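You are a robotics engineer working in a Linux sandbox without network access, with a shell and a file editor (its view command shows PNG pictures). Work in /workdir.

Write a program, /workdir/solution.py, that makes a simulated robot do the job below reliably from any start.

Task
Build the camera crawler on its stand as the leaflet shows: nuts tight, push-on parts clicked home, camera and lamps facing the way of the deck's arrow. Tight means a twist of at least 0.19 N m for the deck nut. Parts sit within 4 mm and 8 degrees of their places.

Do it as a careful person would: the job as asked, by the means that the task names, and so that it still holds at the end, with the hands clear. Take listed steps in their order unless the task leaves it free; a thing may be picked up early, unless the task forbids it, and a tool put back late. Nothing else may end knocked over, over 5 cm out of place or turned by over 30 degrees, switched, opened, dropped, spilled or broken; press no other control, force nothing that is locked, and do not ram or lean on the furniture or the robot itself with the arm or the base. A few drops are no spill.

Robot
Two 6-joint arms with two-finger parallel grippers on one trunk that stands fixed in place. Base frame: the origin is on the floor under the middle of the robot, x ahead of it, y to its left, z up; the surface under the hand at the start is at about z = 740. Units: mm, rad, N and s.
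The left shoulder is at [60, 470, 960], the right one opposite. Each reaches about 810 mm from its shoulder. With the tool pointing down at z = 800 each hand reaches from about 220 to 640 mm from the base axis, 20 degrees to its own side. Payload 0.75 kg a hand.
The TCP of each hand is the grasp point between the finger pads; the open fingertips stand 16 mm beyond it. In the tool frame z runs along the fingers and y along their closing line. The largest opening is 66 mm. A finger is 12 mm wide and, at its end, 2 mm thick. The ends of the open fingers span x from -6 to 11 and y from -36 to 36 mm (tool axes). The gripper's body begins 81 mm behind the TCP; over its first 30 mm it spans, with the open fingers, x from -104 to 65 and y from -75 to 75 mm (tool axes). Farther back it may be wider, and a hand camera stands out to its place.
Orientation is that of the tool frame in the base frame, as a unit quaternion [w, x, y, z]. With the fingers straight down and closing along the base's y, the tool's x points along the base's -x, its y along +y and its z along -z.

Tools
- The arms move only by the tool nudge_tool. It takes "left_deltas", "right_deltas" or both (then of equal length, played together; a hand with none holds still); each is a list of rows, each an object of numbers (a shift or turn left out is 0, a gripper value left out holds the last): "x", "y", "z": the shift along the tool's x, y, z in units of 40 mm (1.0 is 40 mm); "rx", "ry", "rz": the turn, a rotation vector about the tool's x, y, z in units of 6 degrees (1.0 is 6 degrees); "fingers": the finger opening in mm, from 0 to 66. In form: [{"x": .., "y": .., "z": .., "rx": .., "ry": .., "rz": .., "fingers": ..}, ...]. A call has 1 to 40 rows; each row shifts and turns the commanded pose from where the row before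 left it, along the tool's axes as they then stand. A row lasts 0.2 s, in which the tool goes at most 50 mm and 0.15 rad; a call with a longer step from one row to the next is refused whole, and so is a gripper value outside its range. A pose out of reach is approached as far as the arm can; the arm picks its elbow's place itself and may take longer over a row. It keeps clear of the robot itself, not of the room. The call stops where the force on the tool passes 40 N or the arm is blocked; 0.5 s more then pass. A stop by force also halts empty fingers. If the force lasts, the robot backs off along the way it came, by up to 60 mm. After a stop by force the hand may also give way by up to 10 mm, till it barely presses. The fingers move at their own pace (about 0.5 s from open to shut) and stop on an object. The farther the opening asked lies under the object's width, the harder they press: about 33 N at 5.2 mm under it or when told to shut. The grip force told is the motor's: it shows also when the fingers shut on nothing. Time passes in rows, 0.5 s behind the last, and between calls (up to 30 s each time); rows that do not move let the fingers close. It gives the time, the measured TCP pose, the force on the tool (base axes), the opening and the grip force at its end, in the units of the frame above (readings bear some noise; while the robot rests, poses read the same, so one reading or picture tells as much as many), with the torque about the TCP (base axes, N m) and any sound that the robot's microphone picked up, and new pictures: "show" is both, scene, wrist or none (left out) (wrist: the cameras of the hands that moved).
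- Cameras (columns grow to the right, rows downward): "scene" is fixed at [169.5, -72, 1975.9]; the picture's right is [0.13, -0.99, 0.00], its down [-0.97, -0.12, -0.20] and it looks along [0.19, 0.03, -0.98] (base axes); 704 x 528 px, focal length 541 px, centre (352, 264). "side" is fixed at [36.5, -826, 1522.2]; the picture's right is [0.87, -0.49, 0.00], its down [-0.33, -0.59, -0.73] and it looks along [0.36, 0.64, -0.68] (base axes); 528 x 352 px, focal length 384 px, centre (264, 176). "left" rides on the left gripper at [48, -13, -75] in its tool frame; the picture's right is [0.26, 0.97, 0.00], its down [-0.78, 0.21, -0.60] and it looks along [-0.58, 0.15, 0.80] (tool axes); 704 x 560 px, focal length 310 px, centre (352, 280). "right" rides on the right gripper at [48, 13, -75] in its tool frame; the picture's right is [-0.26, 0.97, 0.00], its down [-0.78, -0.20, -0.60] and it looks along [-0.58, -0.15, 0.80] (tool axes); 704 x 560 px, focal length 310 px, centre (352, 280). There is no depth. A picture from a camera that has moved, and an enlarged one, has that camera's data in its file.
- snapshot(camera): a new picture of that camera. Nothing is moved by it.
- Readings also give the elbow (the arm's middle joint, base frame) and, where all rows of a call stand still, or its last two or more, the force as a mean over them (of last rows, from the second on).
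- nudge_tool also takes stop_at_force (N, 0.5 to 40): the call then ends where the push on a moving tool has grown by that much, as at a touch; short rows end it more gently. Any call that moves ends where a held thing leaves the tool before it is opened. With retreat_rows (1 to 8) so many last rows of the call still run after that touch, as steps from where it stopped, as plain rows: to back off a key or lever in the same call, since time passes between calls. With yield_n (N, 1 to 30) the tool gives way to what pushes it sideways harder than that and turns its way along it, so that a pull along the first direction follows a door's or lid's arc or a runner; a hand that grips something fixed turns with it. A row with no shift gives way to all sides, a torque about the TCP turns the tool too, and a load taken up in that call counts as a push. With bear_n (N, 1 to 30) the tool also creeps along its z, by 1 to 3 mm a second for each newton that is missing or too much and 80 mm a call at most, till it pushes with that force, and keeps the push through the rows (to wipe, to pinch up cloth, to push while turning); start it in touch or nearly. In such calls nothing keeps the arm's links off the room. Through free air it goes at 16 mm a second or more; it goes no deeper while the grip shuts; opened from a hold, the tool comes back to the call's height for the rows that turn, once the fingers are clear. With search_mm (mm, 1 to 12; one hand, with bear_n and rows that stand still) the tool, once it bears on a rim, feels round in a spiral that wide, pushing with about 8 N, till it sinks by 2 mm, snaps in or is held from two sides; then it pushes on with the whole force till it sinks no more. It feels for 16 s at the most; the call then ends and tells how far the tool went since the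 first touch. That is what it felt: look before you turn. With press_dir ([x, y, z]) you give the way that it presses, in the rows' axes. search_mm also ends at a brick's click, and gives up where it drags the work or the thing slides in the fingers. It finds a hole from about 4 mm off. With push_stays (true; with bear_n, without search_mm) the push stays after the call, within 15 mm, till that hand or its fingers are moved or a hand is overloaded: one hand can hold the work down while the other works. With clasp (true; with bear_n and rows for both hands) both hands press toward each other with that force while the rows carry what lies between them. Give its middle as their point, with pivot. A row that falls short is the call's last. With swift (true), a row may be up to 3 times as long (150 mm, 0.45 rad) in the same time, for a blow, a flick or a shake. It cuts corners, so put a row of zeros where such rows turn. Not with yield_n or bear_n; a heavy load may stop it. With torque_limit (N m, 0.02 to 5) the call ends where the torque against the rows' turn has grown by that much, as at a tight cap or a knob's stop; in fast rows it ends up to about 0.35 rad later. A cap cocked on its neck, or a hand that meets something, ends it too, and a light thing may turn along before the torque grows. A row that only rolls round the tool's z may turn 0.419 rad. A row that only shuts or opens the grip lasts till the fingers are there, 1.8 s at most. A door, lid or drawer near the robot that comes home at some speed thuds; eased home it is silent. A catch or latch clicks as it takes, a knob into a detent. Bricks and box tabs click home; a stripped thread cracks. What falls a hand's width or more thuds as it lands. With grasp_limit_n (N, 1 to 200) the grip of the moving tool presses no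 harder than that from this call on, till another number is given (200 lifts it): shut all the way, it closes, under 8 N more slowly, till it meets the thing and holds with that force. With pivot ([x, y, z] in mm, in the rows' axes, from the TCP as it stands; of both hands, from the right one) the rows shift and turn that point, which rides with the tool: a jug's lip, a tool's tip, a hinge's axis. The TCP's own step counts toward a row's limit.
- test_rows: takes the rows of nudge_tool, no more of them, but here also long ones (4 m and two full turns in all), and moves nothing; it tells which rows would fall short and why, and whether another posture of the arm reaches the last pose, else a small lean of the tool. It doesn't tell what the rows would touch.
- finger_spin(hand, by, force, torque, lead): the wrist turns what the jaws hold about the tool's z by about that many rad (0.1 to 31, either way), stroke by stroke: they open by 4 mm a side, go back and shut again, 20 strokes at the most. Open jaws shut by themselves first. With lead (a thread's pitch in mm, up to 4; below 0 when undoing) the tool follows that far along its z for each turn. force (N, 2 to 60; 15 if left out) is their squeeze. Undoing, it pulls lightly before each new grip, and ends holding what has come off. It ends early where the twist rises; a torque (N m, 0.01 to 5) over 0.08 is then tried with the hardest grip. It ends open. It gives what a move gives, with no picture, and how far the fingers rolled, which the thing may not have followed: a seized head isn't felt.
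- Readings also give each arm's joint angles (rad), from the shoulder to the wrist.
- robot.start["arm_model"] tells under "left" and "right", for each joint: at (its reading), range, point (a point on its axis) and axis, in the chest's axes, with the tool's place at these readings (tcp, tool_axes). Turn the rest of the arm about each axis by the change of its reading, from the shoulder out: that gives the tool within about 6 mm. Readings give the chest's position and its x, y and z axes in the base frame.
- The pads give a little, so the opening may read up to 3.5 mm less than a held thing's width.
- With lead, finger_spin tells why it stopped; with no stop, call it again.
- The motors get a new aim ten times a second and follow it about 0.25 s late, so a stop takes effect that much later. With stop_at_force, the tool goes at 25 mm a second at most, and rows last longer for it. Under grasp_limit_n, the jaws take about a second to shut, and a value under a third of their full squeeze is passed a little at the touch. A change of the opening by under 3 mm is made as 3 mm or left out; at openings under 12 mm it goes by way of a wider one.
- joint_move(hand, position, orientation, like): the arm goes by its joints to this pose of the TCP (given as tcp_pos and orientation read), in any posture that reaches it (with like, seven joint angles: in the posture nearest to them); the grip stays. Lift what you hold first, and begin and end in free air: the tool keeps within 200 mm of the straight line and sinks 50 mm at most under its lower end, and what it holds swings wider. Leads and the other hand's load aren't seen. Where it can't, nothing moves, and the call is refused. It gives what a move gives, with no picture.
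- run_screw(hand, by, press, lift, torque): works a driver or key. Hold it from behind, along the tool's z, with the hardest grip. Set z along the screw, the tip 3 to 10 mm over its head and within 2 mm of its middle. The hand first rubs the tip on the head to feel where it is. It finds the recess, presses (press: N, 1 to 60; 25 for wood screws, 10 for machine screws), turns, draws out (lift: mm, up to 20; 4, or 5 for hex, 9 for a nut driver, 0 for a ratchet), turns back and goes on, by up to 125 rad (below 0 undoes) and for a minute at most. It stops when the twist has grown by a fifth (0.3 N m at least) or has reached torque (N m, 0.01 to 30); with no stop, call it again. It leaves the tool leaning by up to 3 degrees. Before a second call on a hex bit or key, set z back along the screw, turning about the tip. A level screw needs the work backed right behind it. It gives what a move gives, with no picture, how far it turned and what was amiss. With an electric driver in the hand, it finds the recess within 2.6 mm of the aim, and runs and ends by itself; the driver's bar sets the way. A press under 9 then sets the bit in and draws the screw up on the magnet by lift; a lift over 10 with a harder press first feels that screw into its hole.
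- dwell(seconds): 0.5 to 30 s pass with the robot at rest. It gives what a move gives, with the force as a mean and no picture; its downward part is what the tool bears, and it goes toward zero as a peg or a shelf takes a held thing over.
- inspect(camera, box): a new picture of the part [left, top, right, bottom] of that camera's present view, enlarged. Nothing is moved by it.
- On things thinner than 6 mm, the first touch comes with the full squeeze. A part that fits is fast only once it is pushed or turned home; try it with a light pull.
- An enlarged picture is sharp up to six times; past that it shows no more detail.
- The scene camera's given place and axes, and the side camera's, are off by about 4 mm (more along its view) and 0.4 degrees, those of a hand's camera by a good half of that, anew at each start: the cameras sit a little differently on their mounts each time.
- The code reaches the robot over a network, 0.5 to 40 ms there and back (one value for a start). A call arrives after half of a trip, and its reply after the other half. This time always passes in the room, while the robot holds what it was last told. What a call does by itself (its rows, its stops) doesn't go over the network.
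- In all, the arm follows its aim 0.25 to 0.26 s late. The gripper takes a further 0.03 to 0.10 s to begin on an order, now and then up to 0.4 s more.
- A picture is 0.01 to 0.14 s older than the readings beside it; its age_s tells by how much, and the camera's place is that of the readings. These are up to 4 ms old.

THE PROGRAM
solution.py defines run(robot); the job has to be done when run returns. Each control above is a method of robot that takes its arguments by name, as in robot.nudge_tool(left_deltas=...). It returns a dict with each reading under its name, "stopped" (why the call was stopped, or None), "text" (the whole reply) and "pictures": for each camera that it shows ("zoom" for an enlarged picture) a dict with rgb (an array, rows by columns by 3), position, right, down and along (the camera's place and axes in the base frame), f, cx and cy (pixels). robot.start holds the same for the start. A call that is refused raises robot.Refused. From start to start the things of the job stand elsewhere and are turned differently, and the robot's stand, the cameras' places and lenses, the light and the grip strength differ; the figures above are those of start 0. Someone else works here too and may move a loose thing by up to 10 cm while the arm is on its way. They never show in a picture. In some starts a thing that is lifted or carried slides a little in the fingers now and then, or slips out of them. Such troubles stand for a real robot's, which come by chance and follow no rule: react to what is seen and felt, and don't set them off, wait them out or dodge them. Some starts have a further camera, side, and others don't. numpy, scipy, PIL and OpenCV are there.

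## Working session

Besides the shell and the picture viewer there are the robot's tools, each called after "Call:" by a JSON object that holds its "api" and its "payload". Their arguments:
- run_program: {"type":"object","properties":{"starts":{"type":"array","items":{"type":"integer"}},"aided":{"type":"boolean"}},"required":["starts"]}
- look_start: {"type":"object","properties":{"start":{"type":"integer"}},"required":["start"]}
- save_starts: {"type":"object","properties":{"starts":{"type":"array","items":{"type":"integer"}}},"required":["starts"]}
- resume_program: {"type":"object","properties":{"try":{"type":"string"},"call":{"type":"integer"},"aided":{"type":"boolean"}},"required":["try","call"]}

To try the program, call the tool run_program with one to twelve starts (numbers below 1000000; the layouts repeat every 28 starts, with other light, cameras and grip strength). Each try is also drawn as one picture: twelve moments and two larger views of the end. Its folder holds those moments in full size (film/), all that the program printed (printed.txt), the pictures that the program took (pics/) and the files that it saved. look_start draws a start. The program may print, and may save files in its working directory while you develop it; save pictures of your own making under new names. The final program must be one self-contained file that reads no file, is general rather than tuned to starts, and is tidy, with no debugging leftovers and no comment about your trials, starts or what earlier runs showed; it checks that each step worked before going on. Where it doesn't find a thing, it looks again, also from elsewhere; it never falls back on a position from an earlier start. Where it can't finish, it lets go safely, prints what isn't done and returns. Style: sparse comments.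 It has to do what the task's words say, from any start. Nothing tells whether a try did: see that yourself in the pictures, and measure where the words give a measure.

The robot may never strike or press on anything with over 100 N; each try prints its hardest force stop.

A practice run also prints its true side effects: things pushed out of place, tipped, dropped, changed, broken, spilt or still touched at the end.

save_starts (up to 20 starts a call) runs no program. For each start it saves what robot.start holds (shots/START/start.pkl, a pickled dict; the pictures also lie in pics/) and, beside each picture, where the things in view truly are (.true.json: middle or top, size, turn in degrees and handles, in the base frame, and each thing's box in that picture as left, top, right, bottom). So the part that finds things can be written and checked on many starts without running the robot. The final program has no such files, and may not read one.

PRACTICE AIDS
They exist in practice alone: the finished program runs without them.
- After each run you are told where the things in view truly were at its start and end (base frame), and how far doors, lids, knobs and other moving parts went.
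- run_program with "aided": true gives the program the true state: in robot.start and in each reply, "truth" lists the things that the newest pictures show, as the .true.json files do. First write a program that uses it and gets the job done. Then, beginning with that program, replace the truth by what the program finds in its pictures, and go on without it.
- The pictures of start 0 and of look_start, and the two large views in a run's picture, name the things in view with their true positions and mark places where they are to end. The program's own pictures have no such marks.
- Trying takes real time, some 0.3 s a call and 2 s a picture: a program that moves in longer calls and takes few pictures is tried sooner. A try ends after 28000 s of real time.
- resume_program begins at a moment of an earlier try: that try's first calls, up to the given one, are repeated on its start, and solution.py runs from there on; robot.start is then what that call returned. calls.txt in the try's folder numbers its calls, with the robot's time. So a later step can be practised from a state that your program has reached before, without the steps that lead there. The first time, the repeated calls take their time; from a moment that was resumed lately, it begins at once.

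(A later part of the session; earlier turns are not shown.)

```bash
cd /workdir/dev; cat p1_geom.py p2_vision.py
```

```text
import itertools
from collections import namedtuple
from functools import cached_property, lru_cache

import cv2
import numpy as np
from scipy.optimize import least_squares
from scipy.spatial import ConvexHull
from scipy.spatial.transform import Rotation

EX, EY, EZ = np.eye(3)
DEG = np.pi / 180
TABLE = 740.0


# ---------------------------------------------------------------- frames

def unit(v):
    v = np.asarray(v, float)
    return v / (np.linalg.norm(v, axis=-1, keepdims=True) + 1e-12)


def norm(v):
    return float(np.linalg.norm(v))


def rot(vector):
    return cv2.Rodrigues(np.asarray(vector, float))[0]


def rotvec(R):
    return Rotation.from_matrix(R[:3, :3]).as_rotvec()


def frame(p=(0, 0, 0), R=None):
    T = np.eye(4)
    T[:3, 3] = p
    if R is not None:
        T[:3, :3] = R
    return T


def shift(x=0.0, y=0.0, z=0.0):
    return frame((x, y, z))


def turn(axis, degrees):
    return frame(R=rot(np.asarray(axis) * degrees * DEG))


def inv(T):
    return frame(-T[:3, :3].T @ T[:3, 3], T[:3, :3].T)


def apply(T, points):
    return np.asarray(points, float) @ T[:3, :3].T + T[:3, 3]


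def moved(T, step):
    """T shifted by step[:3] and turned by step[3:] about its own origin, in the outer axes."""
    return frame(T[:3, 3] + step[:3], rot(step[3:]) @ T[:3, :3])


def gap(A, B):
    """The step that takes A to B."""
    return np.r_[B[:3, 3] - A[:3, 3], rotvec(B[:3, :3] @ A[:3, :3].T)]


def angle(a, b):
    return float(np.degrees(np.arccos(np.clip(unit(a) @ unit(b), -1, 1))))


def align(a, b):
    """The least turn that takes direction a to b."""
    return rot(unit(np.cross(a, b)) * angle(a, b) * DEG)


def heading(T):
    return float(np.degrees(np.arctan2(T[1, 0] - T[0, 1], T[0, 0] + T[1, 1])))


def skew(v):
    return np.array([[0, -v[2], v[1]], [v[2], 0, -v[0]], [-v[1], v[0], 0.0]])


# ---------------------------------------------------------------- solids

Solid = namedtuple("Solid", "planes corners paint axis radius rounding")


def hull(points, paint, rounding=0.0):
    points = np.asarray(points, float)
    faces = ConvexHull(points).equations
    planes = faces[np.unique(faces.round(5) + 0.0, axis=0, return_index=True)[1]]
    return Solid(planes, points, paint, None, 0.0, rounding)


def box(xs, ys, zs, paint, rounding=0.0):
    return hull(list(itertools.product(xs, ys, zs)), paint, rounding)


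def rod(a, b, radius, paint, rims=True):
    a, b = np.array(a, float), np.array(b, float)
    w = unit(b - a)
    u = unit(np.cross(w, EZ if abs(w[2]) < 0.9 else EX))
    corners = [c + radius * (i * u + j * np.cross(w, u)) for c in (a, b) for i in (-1, 1) for j in (-1, 1)]
    planes = np.array([np.r_[-w, w @ a], np.r_[w, -w @ b]])
    return Solid(planes, np.array(corners), paint, (a, b), radius, 0.0 if rims else 1.0)


def peg(x, y, zs, radius, paint):
    return rod((x, y, zs[0]), (x, y, zs[1]), radius, paint)


def walls(x, y, inner, thick, zs, paint):
    (a, b), t = inner, thick
    return [box((x + s * a, x + s * (a + t)), (y - b - t, y + b + t), zs, paint) for s in (-1, 1)] + \
           [box((x - a, x + a), (y + s * b, y + s * (b + t)), zs, paint) for s in (-1, 1)]


def solid_edges(s, pitch):
    """Rows of point, tangent, two face normals, rounding and radius along the solid's edges."""
    def along(a, b, n1, n2, rounding, radius):
        t = (np.arange(n := max(2, round(norm(b - a) / pitch)))[:, None] + 0.5) / n
        return np.c_[a + t * (b - a), np.tile(np.r_[unit(b - a), n1, n2, rounding, radius], (n, 1))]

    rows = []
    if s.axis is None:
        on = np.abs(s.corners @ s.planes[:, :3].T + s.planes[:, 3]) < 1e-4
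        for i, j in itertools.combinations(range(len(s.corners)), 2):
            faces = np.flatnonzero(on[i] & on[j])
            if len(faces) == 2 and norm(s.corners[i] - s.corners[j]) > 1:
                rows.append(along(s.corners[i], s.corners[j], *s.planes[faces, :3], s.rounding, 0))
        return np.vstack(rows)
    a, b = s.axis
    w = unit(b - a)
    if norm(b - a) > 1:
        rows += [along(a, b, w, w, 0, side * s.radius) for side in (-1, 1)]
    if not s.rounding:
        n = max(12, round(2 * np.pi * s.radius / pitch))
        u, t = unit(s.corners[2] - s.corners[0]), np.arange(n)[:, None] * 2 * np.pi / n
        out = np.cos(t) * u + np.sin(t) * np.cross(w, u)
        for c, cap in ((a, -w), (b, w)):
            rows.append(np.c_[c + s.radius * out, np.cross(w, out), out, np.tile(np.r_[cap, 0, 0], (n, 1))])
    return np.vstack(rows)


class Shape:
    """A union of convex solids, with sample points along its edges."""

    def __init__(self, solids, pitch=2.0):
        self.solids = solids
        self.planes = np.zeros((len(solids), max(len(s.planes) for s in solids), 4))
        self.planes[:, :, 3] = -1e6
        for i, s in enumerate(solids):
            self.planes[i, :len(s.planes)] = s.planes
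        self.lo = np.array([s.corners.min(0) for s in solids])
        self.hi = np.array([s.corners.max(0) for s in solids])
        pick = np.array(list(itertools.product((0, 1), repeat=3)), bool)
        self.corners = np.where(pick, self.hi[:, None], self.lo[:, None])
        self.middle = (self.lo.min(0) + self.hi.max(0)) / 2
        self.reach = norm(self.hi.max(0) - self.middle)
        self.radius = np.array([s.radius for s in solids])
        self.base = np.array([s.axis[0] if s.axis else EZ for s in solids])
        self.axis = np.array([unit(s.axis[1] - s.axis[0]) if s.axis else EZ for s in solids])
        self.paint = np.array([s.paint for s in solids])
        edges = np.vstack([solid_edges(s, pitch) for s in solids])
        both, first, second = (self.distance(edges[:, :3] + 0.02 * (i * edges[:, 6:9] + j * edges[:, 9:12])) > 0
                               for i, j in ((1, 1), (1, -1), (-1, 1)))
        tube = edges[:, 13] != 0
        hollow = ~tube & ~both & (first ^ second)
        edges[hollow & first, 9:12] *= -1
        edges[hollow & second, 6:9] *= -1
        edges[hollow, 12] = 0
        self.edges = edges[tube | hollow | (both & first & second)]
        lines = edges[edges[:, 13] > 0]
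        across = unit(np.cross(lines[:, 3:6], (0.01, 1, 0.01))) * lines[:, 13:]
        diagonals = [np.linspace(a, b, int(norm(b - a) / 6)) for s in solids if s.axis is None
                     for a, b in itertools.combinations(s.corners, 2) if norm(b - a) > 120]
        self.skin = np.vstack([edges[~tube & both, :3], *diagonals] +
                              [lines[:, :3] + s * d for s in (-1, 1) for d in (across, np.cross(across, lines[:, 3:6]))])

    def distance(self, points):
        """A lower bound of each point's distance from the shape; below zero inside."""
        d = (np.einsum("nc,mkc->nmk", points, self.planes[:, :, :3], optimize=True) + self.planes[:, :, 3]).max(2)
        tube = self.radius > 0
        if tube.any():
            off = np.linalg.norm(np.cross(points[:, None] - self.base[tube], self.axis[tube]), axis=2)
            d[:, tube] = np.maximum(d[:, tube], off - self.radius[tube])
        return d.min(1)

    def cast(self, T, rays):
        """Depth, paint and normal where rays (z = 1) from a camera meet the shape, which stands at T before it."""
        depth, paint, normal = np.full(len(rays), np.inf), np.full(len(rays), -1), np.zeros((len(rays), 3))
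        c = apply(T, self.corners)
        uv = c[..., :2] / np.maximum(c[..., 2:], 0.5)
        lo, hi = uv.min(1), uv.max(1)
        near = (rays[:, :1] >= lo[:, 0]) & (rays[:, :1] <= hi[:, 0]) & (rays[:, 1:2] >= lo[:, 1]) & (rays[:, 1:2] <= hi[:, 1])
        i, j = np.nonzero(near & (c[..., 2].max(1) > 1))
        if not len(i):
            return depth, paint, normal
        eye, d = inv(T)[:3, 3], rays[i] @ T[:3, :3]
        slope = np.einsum("nkc,nc->nk", self.planes[j, :, :3], d) + 1e-12
        t = -(self.planes[..., :3] @ eye + self.planes[..., 3])[j] / slope
        enter = np.where(slope < 0, t, -np.inf)
        face = enter.argmax(1)
        t0, t1, n = enter.max(1), np.where(slope > 0, t, np.inf).min(1), self.planes[j, face, :3]
        k = np.flatnonzero(self.radius[j] > 0)
        if len(k):
            w, o = self.axis[j[k]], eye - self.base[j[k]]
            o, e = o - w * (o * w).sum(1)[:, None], d[k] - w * (d[k] * w).sum(1)[:, None]
            a, b = (e * e).sum(1) + 1e-12, (o * e).sum(1)
            disc = b * b - a * ((o * o).sum(1) - self.radius[j[k]] ** 2)
            root = np.sqrt(np.abs(disc))
            first = np.where(disc > 0, (-b - root) / a, 1e9)
            n[k] = np.where((first > t0[k])[:, None], unit(o + first[:, None] * e), n[k])
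            t0[k], t1[k] = np.maximum(t0[k], first), np.minimum(t1[k], (-b + root) / a)
        hit = np.flatnonzero((t0 < t1) & (t0 > 1))
        hit = hit[np.argsort(-t0[hit], kind="stable")]
        depth[i[hit]], paint[i[hit]], normal[i[hit]] = t0[hit], self.paint[j[hit]], n[hit] @ T[:3, :3].T
        return depth, paint, normal


# ---------------------------------------------------------------- pictures

ORANGE, RED, YELLOW, GREEN, MOSS, BLUE, WOOD, SLATE, BLACK, WHITE, METAL, FINGER, ANY = range(13)
COLOURS = np.array([(215, 125, 68), (165, 47, 45), (200, 158, 40), (72, 145, 88), (75, 110, 95), (80, 112, 190),
                    (180, 158, 120), (72, 74, 81), (38, 38, 40), (210, 209, 207), (150, 151, 157), (25, 25, 25),
                    (140, 140, 140)], np.float32)
TABLE_GREY = np.array([150, 155, 162], np.float32)
TOLERANCE = np.array([0.3, 0.36, 0.28, 0.26, 0.2, 0.3, 0.2, 0.22, 0.26, 0.2, 0.4, 0.3, 9], np.float32)
TINT = np.array([[0.707, -0.707, 0], [0.408, 0.408, -0.816]], np.float32).T


def tint(rgb):
    return rgb @ TINT / (rgb.mean(-1, keepdims=True) + 12)


TINTS = tint(COLOURS)


class View:
    """A picture with its camera; T is the camera's pose (x right, y down, z along)."""

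    def __init__(self, rgb, f, cx, cy, T):
        self.rgb, self.f, self.centre, self.T = rgb, f, np.array([cx, cy]), T
        self.size = np.array(rgb.shape[1::-1])

    @classmethod
    def of(cls, picture, gains=1.0):
        u, _, vt = np.linalg.svd(np.array([picture[k] for k in ("right", "down", "along")], float).T)
        rgb = np.clip(picture["rgb"] * np.float32(gains) + 0.5, 0, 255).astype(np.uint8)
        return cls(rgb, picture["f"], picture["cx"], picture["cy"], frame(picture["position"], u @ vt))

    @cached_property
    def smooth(self):
        return cv2.GaussianBlur(cv2.cvtColor(self.rgb, cv2.COLOR_RGB2RGBA).astype(np.float32), (0, 0), 0.7)

    def cut(self, point, mm):
        """The part of the view within so many mm of that point."""
        uv, r = self.pixels(point), mm / self.grain(point)
        lo = np.clip(uv - r, 0, self.size - 8).astype(int)
        hi = np.clip(uv + r, lo + 8, self.size).astype(int)
        return View(self.rgb[lo[1]:hi[1], lo[0]:hi[0]], self.f, *(self.centre - lo), self.T)

    def rays(self, uv):
        uv = np.asarray(uv, float)
        return np.concatenate([(uv - self.centre) / self.f, np.ones_like(uv[..., :1])], -1)

    def render(self, things):
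        """The paint that each pixel shows of these (shape, pose) pairs."""
        paints = np.full(self.rgb.shape[:2], ANY)
        depths = np.full(paints.shape, np.inf)
        for shape, T in things:
            uv = self.pixels(apply(T, shape.corners.reshape(-1, 3)))
            (u0, v0), (u1, v1) = (np.clip(a, 0, self.size).astype(int) for a in (uv.min(0), uv.max(0) + 1))
            v, u = np.mgrid[v0:v1, u0:u1].reshape(2, -1)
            depth, paint, _ = shape.cast(inv(self.T) @ T, self.rays(np.c_[u, v] + 0.5))
            k = depth < depths[v, u]
            depths[v[k], u[k]], paints[v[k], u[k]] = depth[k], paint[k]
        return paints

    def shrunk(self, k):
        if k < 1.25:
            return self
        rgb = cv2.resize(self.rgb, None, fx=1 / k, fy=1 / k, interpolation=cv2.INTER_AREA)
        return View(rgb, self.f / k, *(self.centre / k), self.T)

    def pixels(self, points):
        c = apply(inv(self.T), points)
        return self.centre + self.f * c[..., :2] / np.maximum(c[..., 2:], 1)

    def grain(self, point):
        """Millimetres a pixel at that point."""
        return max(apply(inv(self.T), point)[2], 20) / self.f

    def shows(self, point, margin=0):
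        uv = self.pixels(point)
        return ((uv > margin) & (uv < self.size - margin)).all(-1)

    def on_level(self, uv, z):
        d = self.rays(uv) @ self.T[:3, :3].T
        return self.T[:3, 3] + d * (z - self.T[2, 3]) / d[..., 2:]

    def sample(self, uv):
        flat = (uv - 0.5).astype(np.float32).reshape(len(uv), -1, 2)
        out = cv2.remap(self.smooth, flat, None, cv2.INTER_LINEAR, borderMode=cv2.BORDER_REPLICATE)
        return out[..., :3].reshape(*uv.shape[:-1], 3)


def cast(things, eye, rays):
    """Depth, paint and normal of the nearest of (shape, pose) pairs along each ray of a camera at eye."""
    depth, paint, normal = np.full(len(rays), 1e4), np.full(len(rays), ANY), np.tile(eye[2, :3], (len(rays), 1))
    if len(rays):
        lo, hi, back = rays.min(0)[:2], rays.max(0)[:2], inv(eye)
        for shape, T in things:
            T = back @ T
            c = apply(T, shape.middle)
            if c[2] > 1.5 * shape.reach:
                uv = c[:2] / c[2]
                if norm(uv - np.clip(uv, lo, hi)) > shape.reach * (1 + norm(uv)) / (c[2] - shape.reach):
                    continue
            d, p, n = shape.cast(T, rays)
            k = d < depth
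            depth[k], paint[k], normal[k] = d[k], p[k], n[k]
    return depth, paint, normal


Outline = namedtuple("Outline", "points across paints shades weight")


def crests(edges, eye):
    """Where the edge points appear from eye: round edges and tubes show their outermost line."""
    sight = unit(eye - edges[:, :3])
    side = unit(np.cross(edges[:, 3:6], sight))
    n1, n2, rounding, radius = edges[:, 6:9], edges[:, 9:12], edges[:, 12:13], edges[:, 13:]
    facing = 1 * ((n1 * sight).sum(1) > 0) + ((n2 * sight).sum(1) > 0)
    facing[radius[:, 0] != 0] = 1
    out = np.where(radius != 0, side * np.sign(radius), unit(n1 + n2))
    sharp = edges[:, :3] + side * radius
    crest = np.where((facing == 1)[:, None], side * np.sign((side * out).sum(1))[:, None], out)
    return sharp + rounding * (crest - n1 - n2), sharp + 0.06 * out, side, facing, np.abs((edges[:, 3:6] * sight).sum(1))


def outline(view, shape, T, others=(), most=900):
    """The shape's edge points that the view should show, with the paint and brightness on either side."""
    C = inv(view.T) @ T
    points, outside, side, facing, lean = crests(shape.edges, inv(C)[:3, 3])
    c = apply(C, outside)
    k = np.flatnonzero((facing > 0) & (c[:, 2] > 15) & (lean < 0.97) & view.shows(apply(T, points), 4))
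    k = k[np.unique(np.linspace(0, len(k) - 1, min(len(k), 2 * most)).astype(int))] if len(k) else k
    things = [(shape, T), *others]
    k = k[cast(things, view.T, c[k] / c[k, 2:])[0] > c[k, 2] - 0.8]
    across = unit((side[k] @ C[:3, :3].T)[:, :2])
    rays, step = c[k] / c[k, 2:], np.c_[across, np.zeros(len(k))] * 1.3 / view.f
    depth, paints, normals = (a.reshape(2, len(k), *a.shape[1:]) for a in cast(things, view.T, np.r_[rays - step, rays + step]))
    glancing = np.abs((normals * unit(rays)).sum(-1)) < 0.25
    paints = np.where(glancing & (paints == BLUE), ANY, paints)
    crease = (normals[0] * normals[1]).sum(1) < 0.85
    jump = np.abs(depth[0] - depth[1]) > 4 + 8 * c[k, 2] / view.f
    weight = np.where(paints[0] != paints[1], 1.0, np.where(crease, 0.6, 0.3 * jump))
    weight *= np.where((facing[k] == 2) & (shape.edges[k, 12] > 0), 0.4, 1) * (paints != FINGER).all(0)
    weight *= np.sqrt(1 - lean[k] ** 2)
    shades = COLOURS.mean(1)[paints] * (0.68 + 0.32 * normals @ view.T[2, :3])
    keep = weight > 0
    return Outline(points[k][keep], across[keep], paints.T[keep], shades.T[keep], weight[keep])


def likeness(line, a, b):
    """From 0 to 1: how much the colours a and b, on the two sides of each edge point, look like that edge."""
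    la, lb = a.mean(-1), b.mean(-1)
    ta, tb = tint(a), tint(b)
    step = (lb - la) / (0.5 * (la + lb) + 20)
    contrast = np.sqrt(step ** 2 + 2 * ((tb - ta) ** 2).sum(-1))
    score = contrast ** 2 / (contrast ** 2 + 0.1 ** 2)

    def match(t, paint):
        own = TINTS[paint][:, None]
        own = own * np.clip((t * own).sum(-1) / ((own * own).sum(-1) + 1e-6), 0.75, 1)[..., None]
        return np.exp(-0.5 * (((t - own) ** 2).sum(-1) / TOLERANCE[paint][:, None] ** 2) ** 2)

    pa, pb = line.paints.T
    for own, other, t in ((pa, pb, ta), (pb, pa, tb)):
        score *= 0.06 + 0.94 * match(t, own)
        score *= 1 - 0.85 * ((own != other) & (other <= BLUE))[:, None] * match(t, other) * (1 - match(t, own) * (own != ANY)[:, None])
    expected = np.log(line.shades[:, 1] / line.shades[:, 0])
    shiny, vivid = (line.paints == METAL).any(1), (line.paints <= BLUE).any(1) & (pa != pb)
    sure = np.clip((np.abs(expected) - np.where(shiny | vivid, 0.8, 0.2)) * 3, 0, 0.9)
    return score * (1 - sure[:, None] * (step * np.sign(expected)[:, None] < 0)), contrast


def edge_choices(view, line, T, span):
    """For each edge point the three best edges across it: their offsets in pixels and their likeness."""
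    uv = view.pixels(apply(T, line.points))
    t = np.arange(-span - 2, span + 3.0)
    along = line.across[:, ::-1] * (1, -1)
    at = uv[:, None] + t[:, None] * line.across[:, None]
    strip = sum(view.sample(at + s * along[:, None]) for s in (-1.2, 0, 1.2)) / 3
    slope = np.linalg.norm(strip[:, 2:] - strip[:, :-2], axis=2)
    left, mid, right = slope[:, :-2], slope[:, 1:-1], slope[:, 2:]
    score = likeness(line, strip[:, :-4], strip[:, 4:])[0] * ((mid >= left) & (mid > right))
    offset = t[2:-2] + np.clip(0.5 * (left - right) / np.minimum(left - 2 * mid + right, -1e-6), -0.5, 0.5)
    best = np.argsort(-score, axis=1)[:, :3]
    return (uv * line.across).sum(1)[:, None] + np.take_along_axis(offset, best, 1), np.take_along_axis(score, best, 1)


def best_shift(view, line, T, span):
    """The shift in pixels at which the outline fits best, and how well."""
    k = np.unique(np.linspace(0, len(line.weight) - 1, 160).astype(int))
    line = Outline(*(a[k] for a in line))
    steps = np.array([s for s in itertools.product(range(-span, span + 1), repeat=2) if norm(s) <= span + 0.5], float)
    at = view.pixels(apply(T, line.points))[:, None] + steps
    score = line.weight @ likeness(line, *(view.sample(at + s * line.across[:, None]) for s in (-1.1, 1.1)))[0]
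    score /= line.weight.sum()
    best = np.argmax(score * (1 - 0.15 * (steps ** 2).sum(1) / span ** 2))
    return steps[best], float(score[best])


def spread(mm, degrees):
    """Information matrix of a pose known to so many mm and degrees (one value each, or one per axis)."""
    return np.diag(1 / np.r_[np.ones(3) * mm, np.ones(3) * degrees * DEG] ** 2)


Fit = namedtuple("Fit", "T score count info")


def fit(views, shape, T, prior, others=(), spans=(6, 3, 2), start=None):
    """Refine the pose by the shape's edges in the views; prior is the information that T itself carries."""
    guess, T = T, T if start is None else start
    score, count, info = 0.0, 0.0, prior
    for span in spans:
        seen = []
        for view in views:
            line = outline(view, shape, T, others(view) if callable(others) else others)
            if len(line.weight) > 3:
                seen.append((view, line, *edge_choices(view, line, T, span)))
        if not seen:
            return Fit(T, 0.0, 0.0, prior)
        for width in np.geomspace(span * 0.7, max(span * 0.25, 0.6), 4):
            info, pull, hits, count = prior.copy(), prior @ gap(T, guess), 0.0, 0.0
            for view, line, places, scores in seen:
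                world = apply(T, line.points)
                c = apply(inv(view.T), world)
                misses = places - (view.pixels(world) * line.across).sum(1)[:, None]
                odds = scores * np.exp(-0.5 * (misses / width) ** 2)
                pick = odds.argmax(1)[:, None]
                miss, w = np.take_along_axis(misses, pick, 1)[:, 0], odds.max(1) * line.weight
                g = np.c_[line.across, -(line.across * c[:, :2]).sum(1) / c[:, 2]] * view.f / c[:, 2:] @ view.T[:3, :3].T
                J = np.c_[g, np.cross(world - T[:3, 3], g)]
                trust = w / (1 + len(w) / 150) / (width ** 2 + (0.25 / view.grain(T[:3, 3])) ** 2)
                info += J.T @ (J * trust[:, None])
                pull += J.T @ (miss * trust)
                slack = max(1.0, 0.5 / view.grain(T[:3, 3]))
                hits += line.weight @ (scores * np.exp(-0.5 * (misses / slack) ** 2)).max(1)
                count += line.weight.sum()
            T = moved(T, np.linalg.solve(info, pull))
            score = hits / count
    return Fit(T, float(score), float(count), info)


def seek(view, shape, T, prior, others, mm, turns=(0,), depths=(0,)):
    """Like fit, from a guess that may be so many mm off; turns and depths are further guesses along the line of sight."""
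    middle = apply(T, shape.middle)
    view = view.cut(middle, 1.5 * shape.reach + 2 * mm + 10)
    fine, sight = view.grain(middle), unit(middle - view.T[:3, 3])
    rough = view.shrunk(mm / 11 / fine)
    grain, best = rough.grain(middle), Fit(T, 0.0, 0.0, prior)
    for degrees, depth in itertools.product(turns, depths):
        start = frame(middle + sight * depth, rot(sight * degrees * DEG)) @ shift(*-middle) @ T
        line = outline(rough, shape, start, others)
        if len(line.weight) > 7:
            step = best_shift(rough, line, start, int(np.ceil(mm / grain)))[0]
            start = moved(start, np.r_[rough.T[:3, :2] @ step * grain, 0, 0, 0])
            best = max(best, fit([rough], shape, T, prior, others, (4, 3), start), key=lambda f: f.score)
    while best.count and grain > 1.2 * fine:
        grain = max(grain / 2.5, fine)
        best = fit([view.shrunk(grain / fine)], shape, T, prior, others, (5, 3), best.T)
    return best


def white_balance(view):
    """Gains that give the table its usual grey."""
    x, y = np.mgrid[330:680:5, -450:700:5].reshape(2, -1)
    points = np.c_[x, y, np.full(len(x), TABLE)]
    points = points[view.shows(points, 3)]
    if len(points) < 200:
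        return np.ones(3)
    rgb = view.sample(view.pixels(points))
    rgb = rgb[np.linalg.norm(tint(rgb) - tint(TABLE_GREY), axis=1) < 0.17]
    if len(rgb) < 100:
        return np.ones(3)
    level = rgb.mean(1)
    return TABLE_GREY / np.median(rgb[level > 0.6 * np.percentile(level, 85)], axis=0)


def mosaic(whole, tiles):
    """One large view made of enlarged pictures from the same camera."""
    k = tiles[0].f / whole.f
    rgb = cv2.resize(whole.rgb, None, fx=k, fy=k, interpolation=cv2.INTER_LINEAR)
    for tile in tiles:
        a = tiles[0].f / tile.f
        M = np.c_[np.eye(2) * a, k * whole.centre - 0.5 - a * (tile.centre - 0.5)]
        where = cv2.warpAffine(np.full(tile.rgb.shape[:2], 255, np.uint8), M, rgb.shape[1::-1]) == 255
        part = cv2.warpAffine(tile.rgb, M, rgb.shape[1::-1], flags=cv2.INTER_CUBIC, borderMode=cv2.BORDER_REPLICATE)[where]
        rgb[where] = np.clip(part * (rgb[where].mean(0) / part.mean(0)), 0, 255)
    return View(rgb, whole.f * k, *(whole.centre * k), whole.T)
```

```bash
cd /workdir/dev; cat p3_kin.py p4_parts.py p5_arm.py
```

```text
# ---------------------------------------------------------------- kinematics

SIDES = {"left": 1, "right": -1}
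UPPER, ELBOW_BEND, FOREARM, HAND = 305.85, 0.19595, 300.0, 199.7
LOWEST = np.array([-3.05, -1.81, 0.035, -3.05, -1.83, -3.05])
HIGHEST = np.array([3.05, 1.22, 3.1, 3.05, 2.19, 3.05])


def shoulder(side):
    return np.array([60.0, 470.0 * SIDES[side], 960.0])


def chain(side, q):
    """The tool's pose and each joint's point and axis; all joints count as the right arm's do."""
    R1 = rot(EZ * q[0])
    elbow = shoulder(side) + R1 @ rot(EY * (q[1] + ELBOW_BEND))[:, 2] * UPPER
    R3 = R1 @ rot(EY * (q[1] + q[2]))
    wrist = elbow + R3[:, 2] * FOREARM
    R5 = R3 @ rot(EZ * q[3]) @ rot(EY * q[4])
    points = np.array([shoulder(side), shoulder(side), elbow, wrist, wrist, wrist])
    axes = np.array([EZ, R1[:, 1], R1[:, 1], R3[:, 2], R5[:, 1], R5[:, 2]])
    return frame(wrist + R5[:, 2] * HAND, R5 @ rot(EZ * q[5])), points, axes


def forward(side, q):
    return chain(side, q)[0]


def jacobian(side, q):
    T, points, axes = chain(side, q)
    return np.c_[np.cross(axes, T[:3, 3] - points), axes].T


def inverse(side, T):
    """Joint angles, elbow up and wrist bent down, for one pose or a stack of them; nan out of reach."""
    w = T[..., :3, 3] - HAND * T[..., :3, 2] - shoulder(side)
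    flat, d = np.hypot(w[..., 0], w[..., 1]), np.linalg.norm(w, axis=-1)
    c = (d ** 2 - UPPER ** 2 - FOREARM ** 2) / (2 * UPPER * FOREARM)
    bend = np.arccos(np.where(np.abs(c) < 1, c, np.nan))
    q0 = np.arctan2(w[..., 1], w[..., 0])
    q1 = np.arctan2(flat, w[..., 2]) - np.arctan2(FOREARM * np.sin(bend), UPPER + FOREARM * np.cos(bend)) - ELBOW_BEND
    q2 = bend + ELBOW_BEND
    s0, c0, s, c = np.sin(q0), np.cos(q0), np.sin(q1 + q2), np.cos(q1 + q2)
    back = np.stack([np.stack(r, -1) for r in ((c0 * c, s0 * c, -s), (-s0, c0, 0 * s), (c0 * s, s0 * s, c))], -2)
    W = back @ T[..., :3, :3]
    return np.stack([q0, q1, q2, np.arctan2(W[..., 1, 2], W[..., 0, 2]), np.arccos(np.clip(W[..., 2, 2], -1, 1)),
                     np.arctan2(W[..., 2, 1], -W[..., 2, 0])], -1)


def row_between(A, B):
    step = inv(A) @ B
    return dict(zip(("x", "y", "z", "rx", "ry", "rz"), map(float, np.r_[step[:3, 3] / 40, rotvec(step) / (6 * DEG)])))


# ---------------------------------------------------------------- the kit

BOTH = (-1, 1)
PAD = np.array([3.6, 0.0, 9.0])


def pin(x, y, zs, radius, tip):
    return [rod((x, y, zs[0]), (x, y, zs[1] - 1.5), radius, METAL, False), peg(x, y, (zs[1] - 0.9, zs[1]), tip, METAL)]


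def stand_solids():
    solids = [box((-85, 85), (-48, 48), (0, 12), MOSS, 2), box((-55, 55), (-36, 36), (12, 45.5), MOSS)]
    for i, j in itertools.product(BOTH, BOTH):
        levels = ((45.5, 55, 28.8), (52, 55, 28.8), (56, 53.5, 31))
        solids.append(hull([(i * x, j * y, z) for z, end, face in levels for x in (34, end) for y in (face, 36)], MOSS))
    return solids


def chassis_solids():
    solids, wall = [box((-35.6, 35.6), (-18.1, 18.1), (0, 12.4), SLATE)], (0, 24)
    for i in BOTH:
        solids += [box((-35.6, 35.6), (i * 18.1, i * 28), wall, SLATE), box((i * 35.6, i * 56), (-28, 28), wall, SLATE),
                   box((i * 56, i * 60.4), (-49.5, 49.5), wall, SLATE), box((i * 95.6, i * 100), (-49.5, 49.5), wall, SLATE),
                   box((i * 60.4, i * 95.6), (-4.4, 4.4), wall, SLATE), box((i * 100, i * 125), (-26, 26), (0, 8), SLATE),
                   peg(i * 50, 0, (24, 42), 7.3, METAL), *pin(i * 50, 0, (42, 60), 2.9, 1.9)]
        for j in BOTH:
            side = (j * 45.6, j * 49.5)
            solids += [box((i * 60.4, i * 95.6), (j * 4.4, j * 45.6), (0, 8.3), SLATE),
                       box((i * 60.4, i * 73.4), side, wall, SLATE), box((i * 82.6, i * 95.6), side, wall, SLATE),
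                       box((i * 73.4, i * 82.6), side, (0, 15.2), SLATE), *pin(i * 113, j * 16, (8, 23.5), 2.9, 1.7)]
    return solids


def deck_solids():
    solids = [box((-100, 100), (-48, 48), (0, 4), ORANGE), *walls(0, 0, (9.4, 9.4), 5.9, (4, 22), ORANGE),
              *walls(-83, 0, (12.4, 20.4), 2.4, (4, 10), ORANGE),
              hull([(x, y, z) for x, y in ((72, 9.4), (72, -9.4), (97.3, 0)) for z in (3, 4.1)], WHITE)]
    for i in BOTH:
        solids += [peg(i * 50, 0, (3.5, 4.05), 3.8, BLACK), *pin(-86, i * 38, (4, 15.5), 2.6, 1.3),
                   *pin(38, i * 40, (4, 15.2), 3, 1.6), *pin(-38, i * 40, (4, 15.2), 3, 1.6),
                   hull([(82 + a * h, i * 30 + b * h, z) for h, z in ((4, 4), (4, 13), (2.7, 15))
                         for a in BOTH for b in BOTH], BLACK)]
    return solids


def bar_solids():
    half = [(38, 0, 19)] + [(21 + 17 * np.cos(a), 0, 76.5 + 17 * np.sin(a)) for a in np.linspace(0, np.pi / 2, 4)]
    path = half + [(-x, y, z) for x, y, z in half[::-1]]
    return [peg(i * 38, 0, (0, 19), 6.9, BLACK) for i in BOTH] + [rod(a, b, 5, METAL, False) for a, b in zip(path, path[1:])]


def rack_solids():
    return [box((-168, 168), (-134.5, 134.5), (0, 9), WOOD), *walls(132, -88, (9.5, 9.5), 9, (9, 24), WOOD),
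            *(box((x, x + 40), (-22, 118), (9, 31), WOOD) for x in (30, 120)),
            *(box((x - 3.6, x + 3.6), (-3.6, 3.6), (9, 19), WOOD) for x in (-62, -128))]


def leans(centre, axis, width, cost=0.0, pad=PAD):
    """Tool poses that pinch at centre along axis, from all round it, each with its width and how poor a grip it is."""
    R = np.c_[np.cross(axis, np.roll(axis, 1)), axis, np.roll(axis, 1)]
    return [(frame(centre, R) @ turn(EY, degrees) @ turn(EZ, roll) @ shift(*-pad), width, cost)
            for degrees in range(0, 360, 15) for roll in (0, 180)]


def spins(step):
    return [turn(EZ, degrees) for degrees in range(0, 360, step)]


class Kind:
    """A kind of thing. It looks the same in its twin poses and can lie with each of its rests pointing up;
    lays are the rests that it may be put down in."""

    def __init__(self, name, solids, count=1, key=None, twins=spins(360), rests=(EZ,), lays=(0,), grips=(), pitch=2.0):
        self.name, self.count, self.key, self.twins = name, count, key, np.array(twins)
        self.shape = Shape(solids, pitch)
        self.rests = [self.resting(unit(up)) for up in rests]
        self.lays = [self.rests[i] for i in lays]
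        self.grips, self.widths, self.grip_costs = (np.array([grip[i] for grip in grips]) for i in range(3))

    def resting(self, up):
        T = frame(R=align(up, EZ) if up[2] > -0.999 else rot(EX * np.pi))
        return shift(*-apply(T, self.shape.middle)[:2], -apply(T, self.shape.skin)[:, 2].min()) @ T

    def twin_near(self, T, guess):
        return min(T @ self.twins, key=lambda S: norm(gap(S, guess) * (1, 1, 1, 50, 50, 50)))


def propped(x, z, degrees):
    return np.array([x, np.tan(degrees * DEG), z])


SIX_WAYS = (EZ, EY, -EY, EX, -EX, -EZ)
LEAFLET = Kind("leaflet", [hull([(x + t, y, z) for x, z in ((0, 3), (149, 260)) for y in (-210, 210) for t in (0, 3)], WHITE)],
               key=WHITE, pitch=6)
RACK = Kind("parts rack", rack_solids(), key=WOOD, pitch=4)
BOARD = Kind("board", [box((-167, 167), (-128, 128), (0, 9), WOOD),
                       *(box((x - 5, x + 5), (-106, -22), (9, 18), WOOD) for x in (-8, 132))], key=WOOD, pitch=4)
STAND = Kind("stand", stand_solids(), key=MOSS, twins=spins(180),
             grips=[g for j in BOTH for g in leans((44, j * 32.4, 54.4), EY, 7.2) + leans((44.5, j * 32.4, 54.4), EX, 21, 2)])
CHASSIS = Kind("chassis", chassis_solids(), key=SLATE, twins=spins(180), grips=leans((0, 0, 14), EY, 56))
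DECK = Kind("deck", deck_solids(), key=ORANGE, grips=leans((0, 0, 15), EY, 30.6) + leans((0, 0, 15), EX, 30.6))
WHEEL = Kind("wheel unit", [box((-17, 17), (-20, 20), (-16, 16), METAL), box((-12.2, 12.2), (-16.8, 1.9), (15, 16.2), BLACK),
                            rod((0, 31.6, 0), (0, 51.6, 0), 38, BLACK), rod((0, 30.9, 0), (0, 52.3, 0), 22, YELLOW),
                            rod((0, 20, 0), (0, 31.6, 0), 2, METAL)], 4, BLACK,
             rests=(propped(0, 1, 26), EZ, propped(1, 0, 25), propped(-1, 0, 25), propped(0, -1, 26), -EY, EY), lays=(0, 2, 3, 5),
             grips=leans((0, 2, 10), EX, 34) + leans((0, -2, 0), EX, 34, 0.3) + leans((0, -2, 0), EZ, 32, 0.3))
BATTERY = Kind("battery", [box((-35, 35), (-17.5, 17.5), (-13.3, 13.3), BLUE, 2)], key=BLUE, twins=spins(180),
               rests=(EZ, EY, -EZ, EX), lays=(0, 1, 3),
               grips=leans((0, 0, 8.5), EY, 35) + leans((0, 0, 0), EY, 35, 0.3) + leans((0, 0, 0), EZ, 26.6, 0.3)
               + leans((22, 0, 0), EY, 35, 1))
RECEIVER = Kind("receiver", [box((-12, 12), (-20, 20), (-12, 12), GREEN, 2)], key=GREEN, twins=spins(180),
                rests=(EZ, EX, -EZ, EY), lays=(0, 1),
                grips=leans((0, 0, 4), EY, 40) + leans((0, 0, 4), EX, 24) + leans((0, 0, 0), EY, 40, 0.3))
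BUMPER = Kind("bumper", [box((-11, 11), (-45, 45), (0, 20), RED), *(peg(0, j * 16, (-0.05, 20.05), 3.6, BLACK) for j in BOTH)],
              2, RED, twins=spins(180) + [shift(z=20) @ turn(axis, 180) for axis in (EX, EY)], rests=(EZ, EX, EY), lays=(0, 1, 2),
              grips=leans((0, 0, 20), EX, 22) + leans((0, 0, 11), EX, 22) + leans((0, 0, 10), EZ, 20)
              + leans((0, 34, 10), EZ, 20, 1) + leans((0, 34, 10), EX, 22, 1))
CAMERA = Kind("mast camera", [box((-9, 9), (-9, 9), (0, 46), BLACK), box((-26, 22), (-20, 20), (46, 82), WHITE, 3.5),
                              rod((22, 0, 64), (34, 0, 64), 13, BLACK)], key=BLACK, rests=SIX_WAYS, lays=(1, 2, 3, 5),
              grips=leans((0, 0, 64), EY, 40) + leans((4, 0, 64), EX, 60, 0.7) + leans((0, 0, 32), EX, 18, 1.5))
LAMP = Kind("lamp", [*walls(0, 0, (4.5, 4.5), 4.5, (0, 12), YELLOW), box((-14, 14), (-12, 12), (12, 36), YELLOW, 2.5),
                     rod((13, 0, 24), (15, 0, 24), 9.3, METAL)], 2, YELLOW, rests=SIX_WAYS, lays=(0, 1, 2, 3),
            grips=leans((0, 0, 24), EY, 24) + leans((0.5, 0, 24), EX, 29))
NUT = Kind("deck nut", [peg(0, 0, (0, 11), 9, METAL), peg(0, 0, (11, 25), 12.3, METAL), peg(0, 0, (-0.05, 25.05), 3.3, BLACK)],
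           2, twins=spins(15), rests=(EZ, EX, -EZ), lays=(0, 1),
           grips=leans((0, 0, 18), EY, 24.6, pad=np.array([0, 0, 9.0])), pitch=1.5)
ANTENNA = Kind("antenna", [peg(0, 0, (0, 30), 6.5, BLACK), peg(0, 0, (30, 93.5), 3.3, BLACK)], 2, BLACK, twins=spins(15),
               rests=(EZ, EX), grips=leans((0, 0, 21), EY, 13))
BAR = Kind("roll bar", bar_solids(), 2, BLACK, twins=spins(180), rests=(EZ, EY),
           grips=leans((0, 0, 93.5), EY, 10, pad=np.array([3.6, 0, 7.0])) + leans((38, 0, 50), EX, 10, 3))
FIXTURES = (LEAFLET, RACK, BOARD)
KINDS = (*FIXTURES, STAND, DECK, CHASSIS, BATTERY, RECEIVER, BUMPER, WHEEL, LAMP, CAMERA, BAR, ANTENNA, NUT)
RACK_PLACES = {WHEEL: [shift(x, y, 47) @ turn(EZ, 90) for x in (50, 140) for y in (5.5, 93.5)],
               BAR: [shift(22.5, y, 9) for y in (-68, -114)],
               ANTENNA: [shift(-62, y, 9) for y in (108.5, 58.5)]}


def mark(normal, level, inside, beside, lookalikes):
    """A label, lens or hole on one face: points in it and beside it, and the poses that only it tells apart."""
    u, v = np.roll(normal, 1), np.roll(normal, 2)
    return Mark(normal, *(np.array([normal * level + a * u + b * v for a, b in p]) for p in (inside, beside)), lookalikes)


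def grid(us, vs):
    return list(itertools.product(us, vs))


Mark = namedtuple("Mark", "normal inside beside lookalikes")
MARKS = {
    WHEEL: mark(EZ, 16, grid((-7, 0, 7), (-12, -7, -2)), grid((-8, 0, 8), (7, 11, 15)), [turn(EY, a) for a in (90, 180, 270)]),
    LAMP: mark(EX, 14.5, grid((-4, 0, 4), (20, 24, 28)), grid((-9.3, 9.3), (14.7, 33.3)), [turn(EZ, 180)]),
    BUMPER: mark(EZ, 20, grid((-1, 1), (-17, -15, 15, 17)), grid((-3, 3), (-28, 0, 28)),
                 [shift(z=10) @ turn(EY, 90) @ shift(z=-10)]),
    BATTERY: mark(EZ, 13.3, grid(range(-24, 25, 2), (-1.5, 0, 1.5)), grid(range(-24, 25, 8), (-9, 9)), [turn(EX, 180)]),
    RECEIVER: mark(EZ, 12, grid((-1.5, 0, 1.5), range(-13, 14)), grid((-7.5, 7.5), range(-12, 13, 6)),
                   [turn(EY, a) for a in (90, 180, 270)]),
    NUT: mark(EZ, 25, grid((-1, 1), (-1, 1)), grid((-5, 5), (-5, 5)), []),
}


class Thing:
    def __init__(self, kind, T):
        self.kind, self.shape, self.T = kind, kind.shape, T
        self.seat = self.relief = None

    @property
    def middle(self):
        return apply(self.T, self.shape.middle)


# ---------------------------------------------------------------- the arms

FRICTION = np.array([3.0, 11.0, 4.0, 5.0, 4.5, 4.5]) / 1000
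STIFFNESS = np.array([75, 265, 200, 55, 100, 12]) * 1000.0
UNFELT = np.array([0.4, 0.5, 0.5, 1.5, 1.5, 2.5]) / 1000
WIDEST = 66.0
BLADES = Shape([hull([(x, side * (33 + y), z) for xs, ys, z in (((-1.4, 8.8), (0, 0.8), 16.5), ((-20.4, 18.7), (5.3, 26), -36))
                      for x in xs for y in ys], BLACK) for side in BOTH], 1.0)
BLADES.edges = BLADES.edges[BLADES.edges[:, 2] > -25]


class Trouble(Exception):
    """A step did not go as planned."""


@lru_cache
def finger_shape(opening):
    """What the fingers hide from their camera."""
    solids, y = [], opening / 2
    for s in BOTH:
        levels = (((-2.4, 9.8), (-0.5, 1.8), 17.5), ((-27, 23), (6, 29), -52))
        solids += [hull([(x, s * (y + t), z) for xs, ts, z in levels for x in xs for t in ts], FINGER),
                   rod((22, s * (y + 5), -48), (22, s * (y + 24), -48), 10.5, FINGER),
                   box((-24, 24), (s * (y + 6), s * (y + 28)), (-82, -52), FINGER)]
    return Shape(solids, 50)


def zoom_box(view, points):
    """The smallest box of the picture's own shape that holds the points, as far as the picture does."""
    uv = np.clip(view.pixels(points), 0, view.size)
    half = view.size * np.clip((np.ptp(uv, axis=0) / view.size).max(), 1 / 6, 1) / 2
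    middle = np.clip((uv.min(0) + uv.max(0)) / 2, half, view.size - half)
    return [float(x) for x in np.r_[middle - half, middle + half]]


class Arm:
    """Moves one arm in true joint angles, which are the readings plus offsets."""

    def __init__(self, robot, side):
        self.robot, self.side = robot, side
        self.lens = View.of(robot.start["pictures"][side])
        self.offsets, self.drift, self.gains = np.zeros(6), np.zeros(3), np.ones(3)
        self.load = self.hold = None
        self.read(robot.start)
        self.mount = self.told_mount = frame((47.63, -12.65 * SIDES[side], -75), self.pose[:3, :3].T @ self.lens.T[:3, :3])
        self.drift = (self.lens.T @ inv(self.mount))[:3, 3] - self.pose[:3, 3]
        self.read(robot.start)
        self.aim, self.way, self.bias = self.joints.copy(), np.zeros(6), np.zeros(6)
        self.opening = WIDEST

    def read(self, reply):
        w, x, y, z = reply[self.side + "_orientation"]
        told = frame(reply[self.side + "_tcp_pos"] + self.drift, Rotation.from_quat([x, y, z, w]).as_matrix())
        joints = inverse(self.side, told)
        if np.isnan(joints).any():
            joints = np.delete(reply[self.side + "_joint angles"], 2) * np.where([1, 0, 0, 1, 0, 1], -SIDES[self.side], 1)
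        self.joints, self.width, self.reply = joints, reply[self.side + "_grip_width"], reply
        self.force = np.array(reply[self.side + "_ft_force"])

    @property
    def q(self):
        return self.joints + self.offsets

    @property
    def pose(self):
        return forward(self.side, self.q)

    def solve(self, T):
        q = inverse(self.side, T)
        if np.isnan(q).any():
            raise Trouble("a pose is out of reach")
        if q.ndim == 1 and abs(q[5] - self.q[5]) > 5 and abs(q[5]) > 3:
            q[5] -= 2 * np.pi * np.sign(q[5])
        return q

    def rows_to(self, aim):
        aim = np.clip(aim, LOWEST, HIGHEST)
        for n in itertools.count(max(1, int(np.abs(aim - self.aim).max() / 0.14))):
            poses = [forward(self.side, q) for q in np.linspace(self.aim, aim, n + 1)]
            steps = np.array([gap(a, b) for a, b in zip(poses, poses[1:])])
            if np.linalg.norm(steps[:, :3], axis=1).max() < 42 and np.linalg.norm(steps[:, 3:], axis=1).max() < 0.14:
                self.aim = aim
                return [row_between(a, b) for a, b in zip(poses, poses[1:])]

    def send(self, rows, **options):
        while rows:
            self.read(self.robot.nudge_tool(**{self.side + "_deltas": rows[:40]}, **options))
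            trace("nudge", self, len(rows), options)  #D
            rows = rows[40:]
            if self.reply["stopped"]:
                self.aim, self.way, self.bias = self.joints.copy(), np.zeros(6), np.zeros(6)
                raise Trouble(f"the {self.side} arm was stopped: {self.reply['stopped']}")

    def follow(self, path, push=None, free=True, opening=None, **options):
        """Go through these joint angles, aiming ahead of each joint's friction and of the push it is to give."""
        rows, last = [], self.q
        for q in path:
            felt = np.abs(q - last) > UNFELT
            self.way = np.where(felt, np.sign(q - last), self.way)
            aim = np.where(felt | (not free), q, last) - self.offsets + self.bias + self.way * FRICTION
            if push is not None:
                aim += jacobian(self.side, q).T @ np.r_[push, np.zeros(6 - len(push))] / STIFFNESS
            rows += self.rows_to(aim)
            last = np.where(felt, q, last)
        if opening is not None and opening != self.opening:
            self.opening = rows[0]["fingers"] = float(opening)
        self.send(rows, **options)
        if free:
            self.learn()

    def learn(self):
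        self.bias = self.aim - self.joints - self.way * FRICTION

    def line(self, T, **options):
        """Go straight to the pose."""
        start = self.pose
        step = gap(start, T)
        n = 1 + int(max(norm(step[:3]) / 25, norm(step[3:]) / 0.1))
        self.follow([self.solve(moved(start, step * (i + 1) / n)) for i in range(n)], **options)

    def miss(self, T):
        step = gap(self.pose, T)
        return max(norm(step[:3]), 60 * norm(step[3:]))

    def reach(self, T, within=0.7, tries=4, **options):
        """Go straight to the pose and correct what is left; tells whether it got there."""
        for _ in range(tries):
            self.line(T, **options)
            if self.miss(T) < within:
                return True
        return False

    def grip(self, opening, **options):
        self.opening = float(opening)
        self.send([{"fingers": self.opening}], **options)

    def camera(self, joints=None):
        return forward(self.side, (self.joints if joints is None else joints) + self.offsets) @ self.mount

    def picture(self, points=None):
        """A view from the hand, enlarged round the points, and the joint readings that go with it."""
        if points is None:
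            picture = self.robot.snapshot(camera=self.side)["pictures"][self.side]
        else:
            whole = View(self.lens.rgb, self.lens.f, *self.lens.centre, self.camera())
            picture = self.robot.inspect(camera=self.side, box=zoom_box(whole, points))["pictures"]["zoom"]
        view = View.of(picture, self.gains)
        joints = inverse(self.side, view.T @ inv(self.told_mount))
        view.joints = self.joints if np.isnan(joints).any() else joints
        view.T = self.camera(view.joints)
        view.hand = view.T @ inv(self.mount)
        view.hidden = [(finger_shape(round(self.width)), view.hand)]
        return view

    def find_fingers(self, views):
        """Set the camera's mount by the open fingers in its views."""
        views = [View(v.rgb, v.f, *v.centre, self.told_mount) for v in views]
        prior = spread(2, 0.25)
        starts = [seek(v, BLADES, np.eye(4), prior, (), 5, depths=(-2.5, 0, 2.5)) for v in views[:3]]
        found = fit(views, BLADES, np.eye(4), prior, spans=(4, 2), start=max(starts, key=lambda f: f.score).T)
        trace("fingers", self.side, found.score, gap(np.eye(4), found.T))  #D
        if found.score > 0.3:
            self.mount = inv(found.T) @ self.told_mount


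Sighting = namedtuple("Sighting", "arm joints thing seen info")


def sighting(arm, view, thing, found, prior):
    """What a fit tells of the thing's pose before the camera, apart from the prior and with the slop of the arm."""
    back = np.kron(np.eye(2), view.T[:3, :3].T)
    doubt = np.linalg.inv(found.info - 0.9 * prior) + np.linalg.inv(spread(*((0.5, 0.15) if arm else (1.0, 0.5))))
    return Sighting(arm, view.joints if arm else view.T, thing, inv(view.T) @ found.T,
                    np.linalg.cholesky(np.linalg.inv(back @ doubt @ back.T)).T)


def calibrate(arms, sightings, flat):
    """Solve for joint offsets, camera mounts, the scene camera's error and the poses of the things seen."""
    things = list(dict.fromkeys(s.thing for s in sightings))
    sizes = np.concatenate([np.r_[[0.03] * 6, [0.3] * 3, [0.3 * DEG] * 3]] * 2 + [[4, 4, 7, 0.007, 0.007, 0.007]] +
                           [[20, 20, 0.2, 0.001, 0.001, 0.2] if t in flat else [20, 20, 10, 0.2, 0.2, 0.2] for t in things])

    def unpack(x):
        x = (x * sizes).reshape(-1, 6)
        mounts = [moved(shift(z=10), x[2 * i + 1]) @ shift(z=-10) @ arm.mount for i, arm in enumerate(arms)]
        return (x[0], x[2]), mounts, moved(np.eye(4), x[4]), [moved(t.T, step) for t, step in zip(things, x[5:])]

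    def misses(x):
        offsets, mounts, scene, poses = unpack(x)
        out = []
        for s in sightings:
            i = arms.index(s.arm) if s.arm else None
            eye = forward(s.arm.side, s.joints + offsets[i]) @ mounts[i] if s.arm else s.joints @ scene
            out.append(s.info @ gap(s.seen, inv(eye) @ poses[things.index(s.thing)]))
        return np.r_[np.ravel(out), x]

    result = least_squares(misses, np.zeros(len(sizes)), loss="soft_l1", f_scale=1.5, max_nfev=25, ftol=1e-4)
    offsets, mounts, scene, poses = unpack(result.x)
    trace("calibrate", np.abs(result.fun[:6 * len(sightings)]).reshape(-1, 6).max(1), (result.x * sizes)[:30].reshape(-1, 6) * [1e3, 1e3, 1e3, 1e3, 1e3, 1e3])  #D
    for arm, offset, mount in zip(arms, offsets, mounts):
        arm.offsets, arm.mount = offset, mount
    for thing, T in zip(things, poses):
        thing.T = T
    return scene
```

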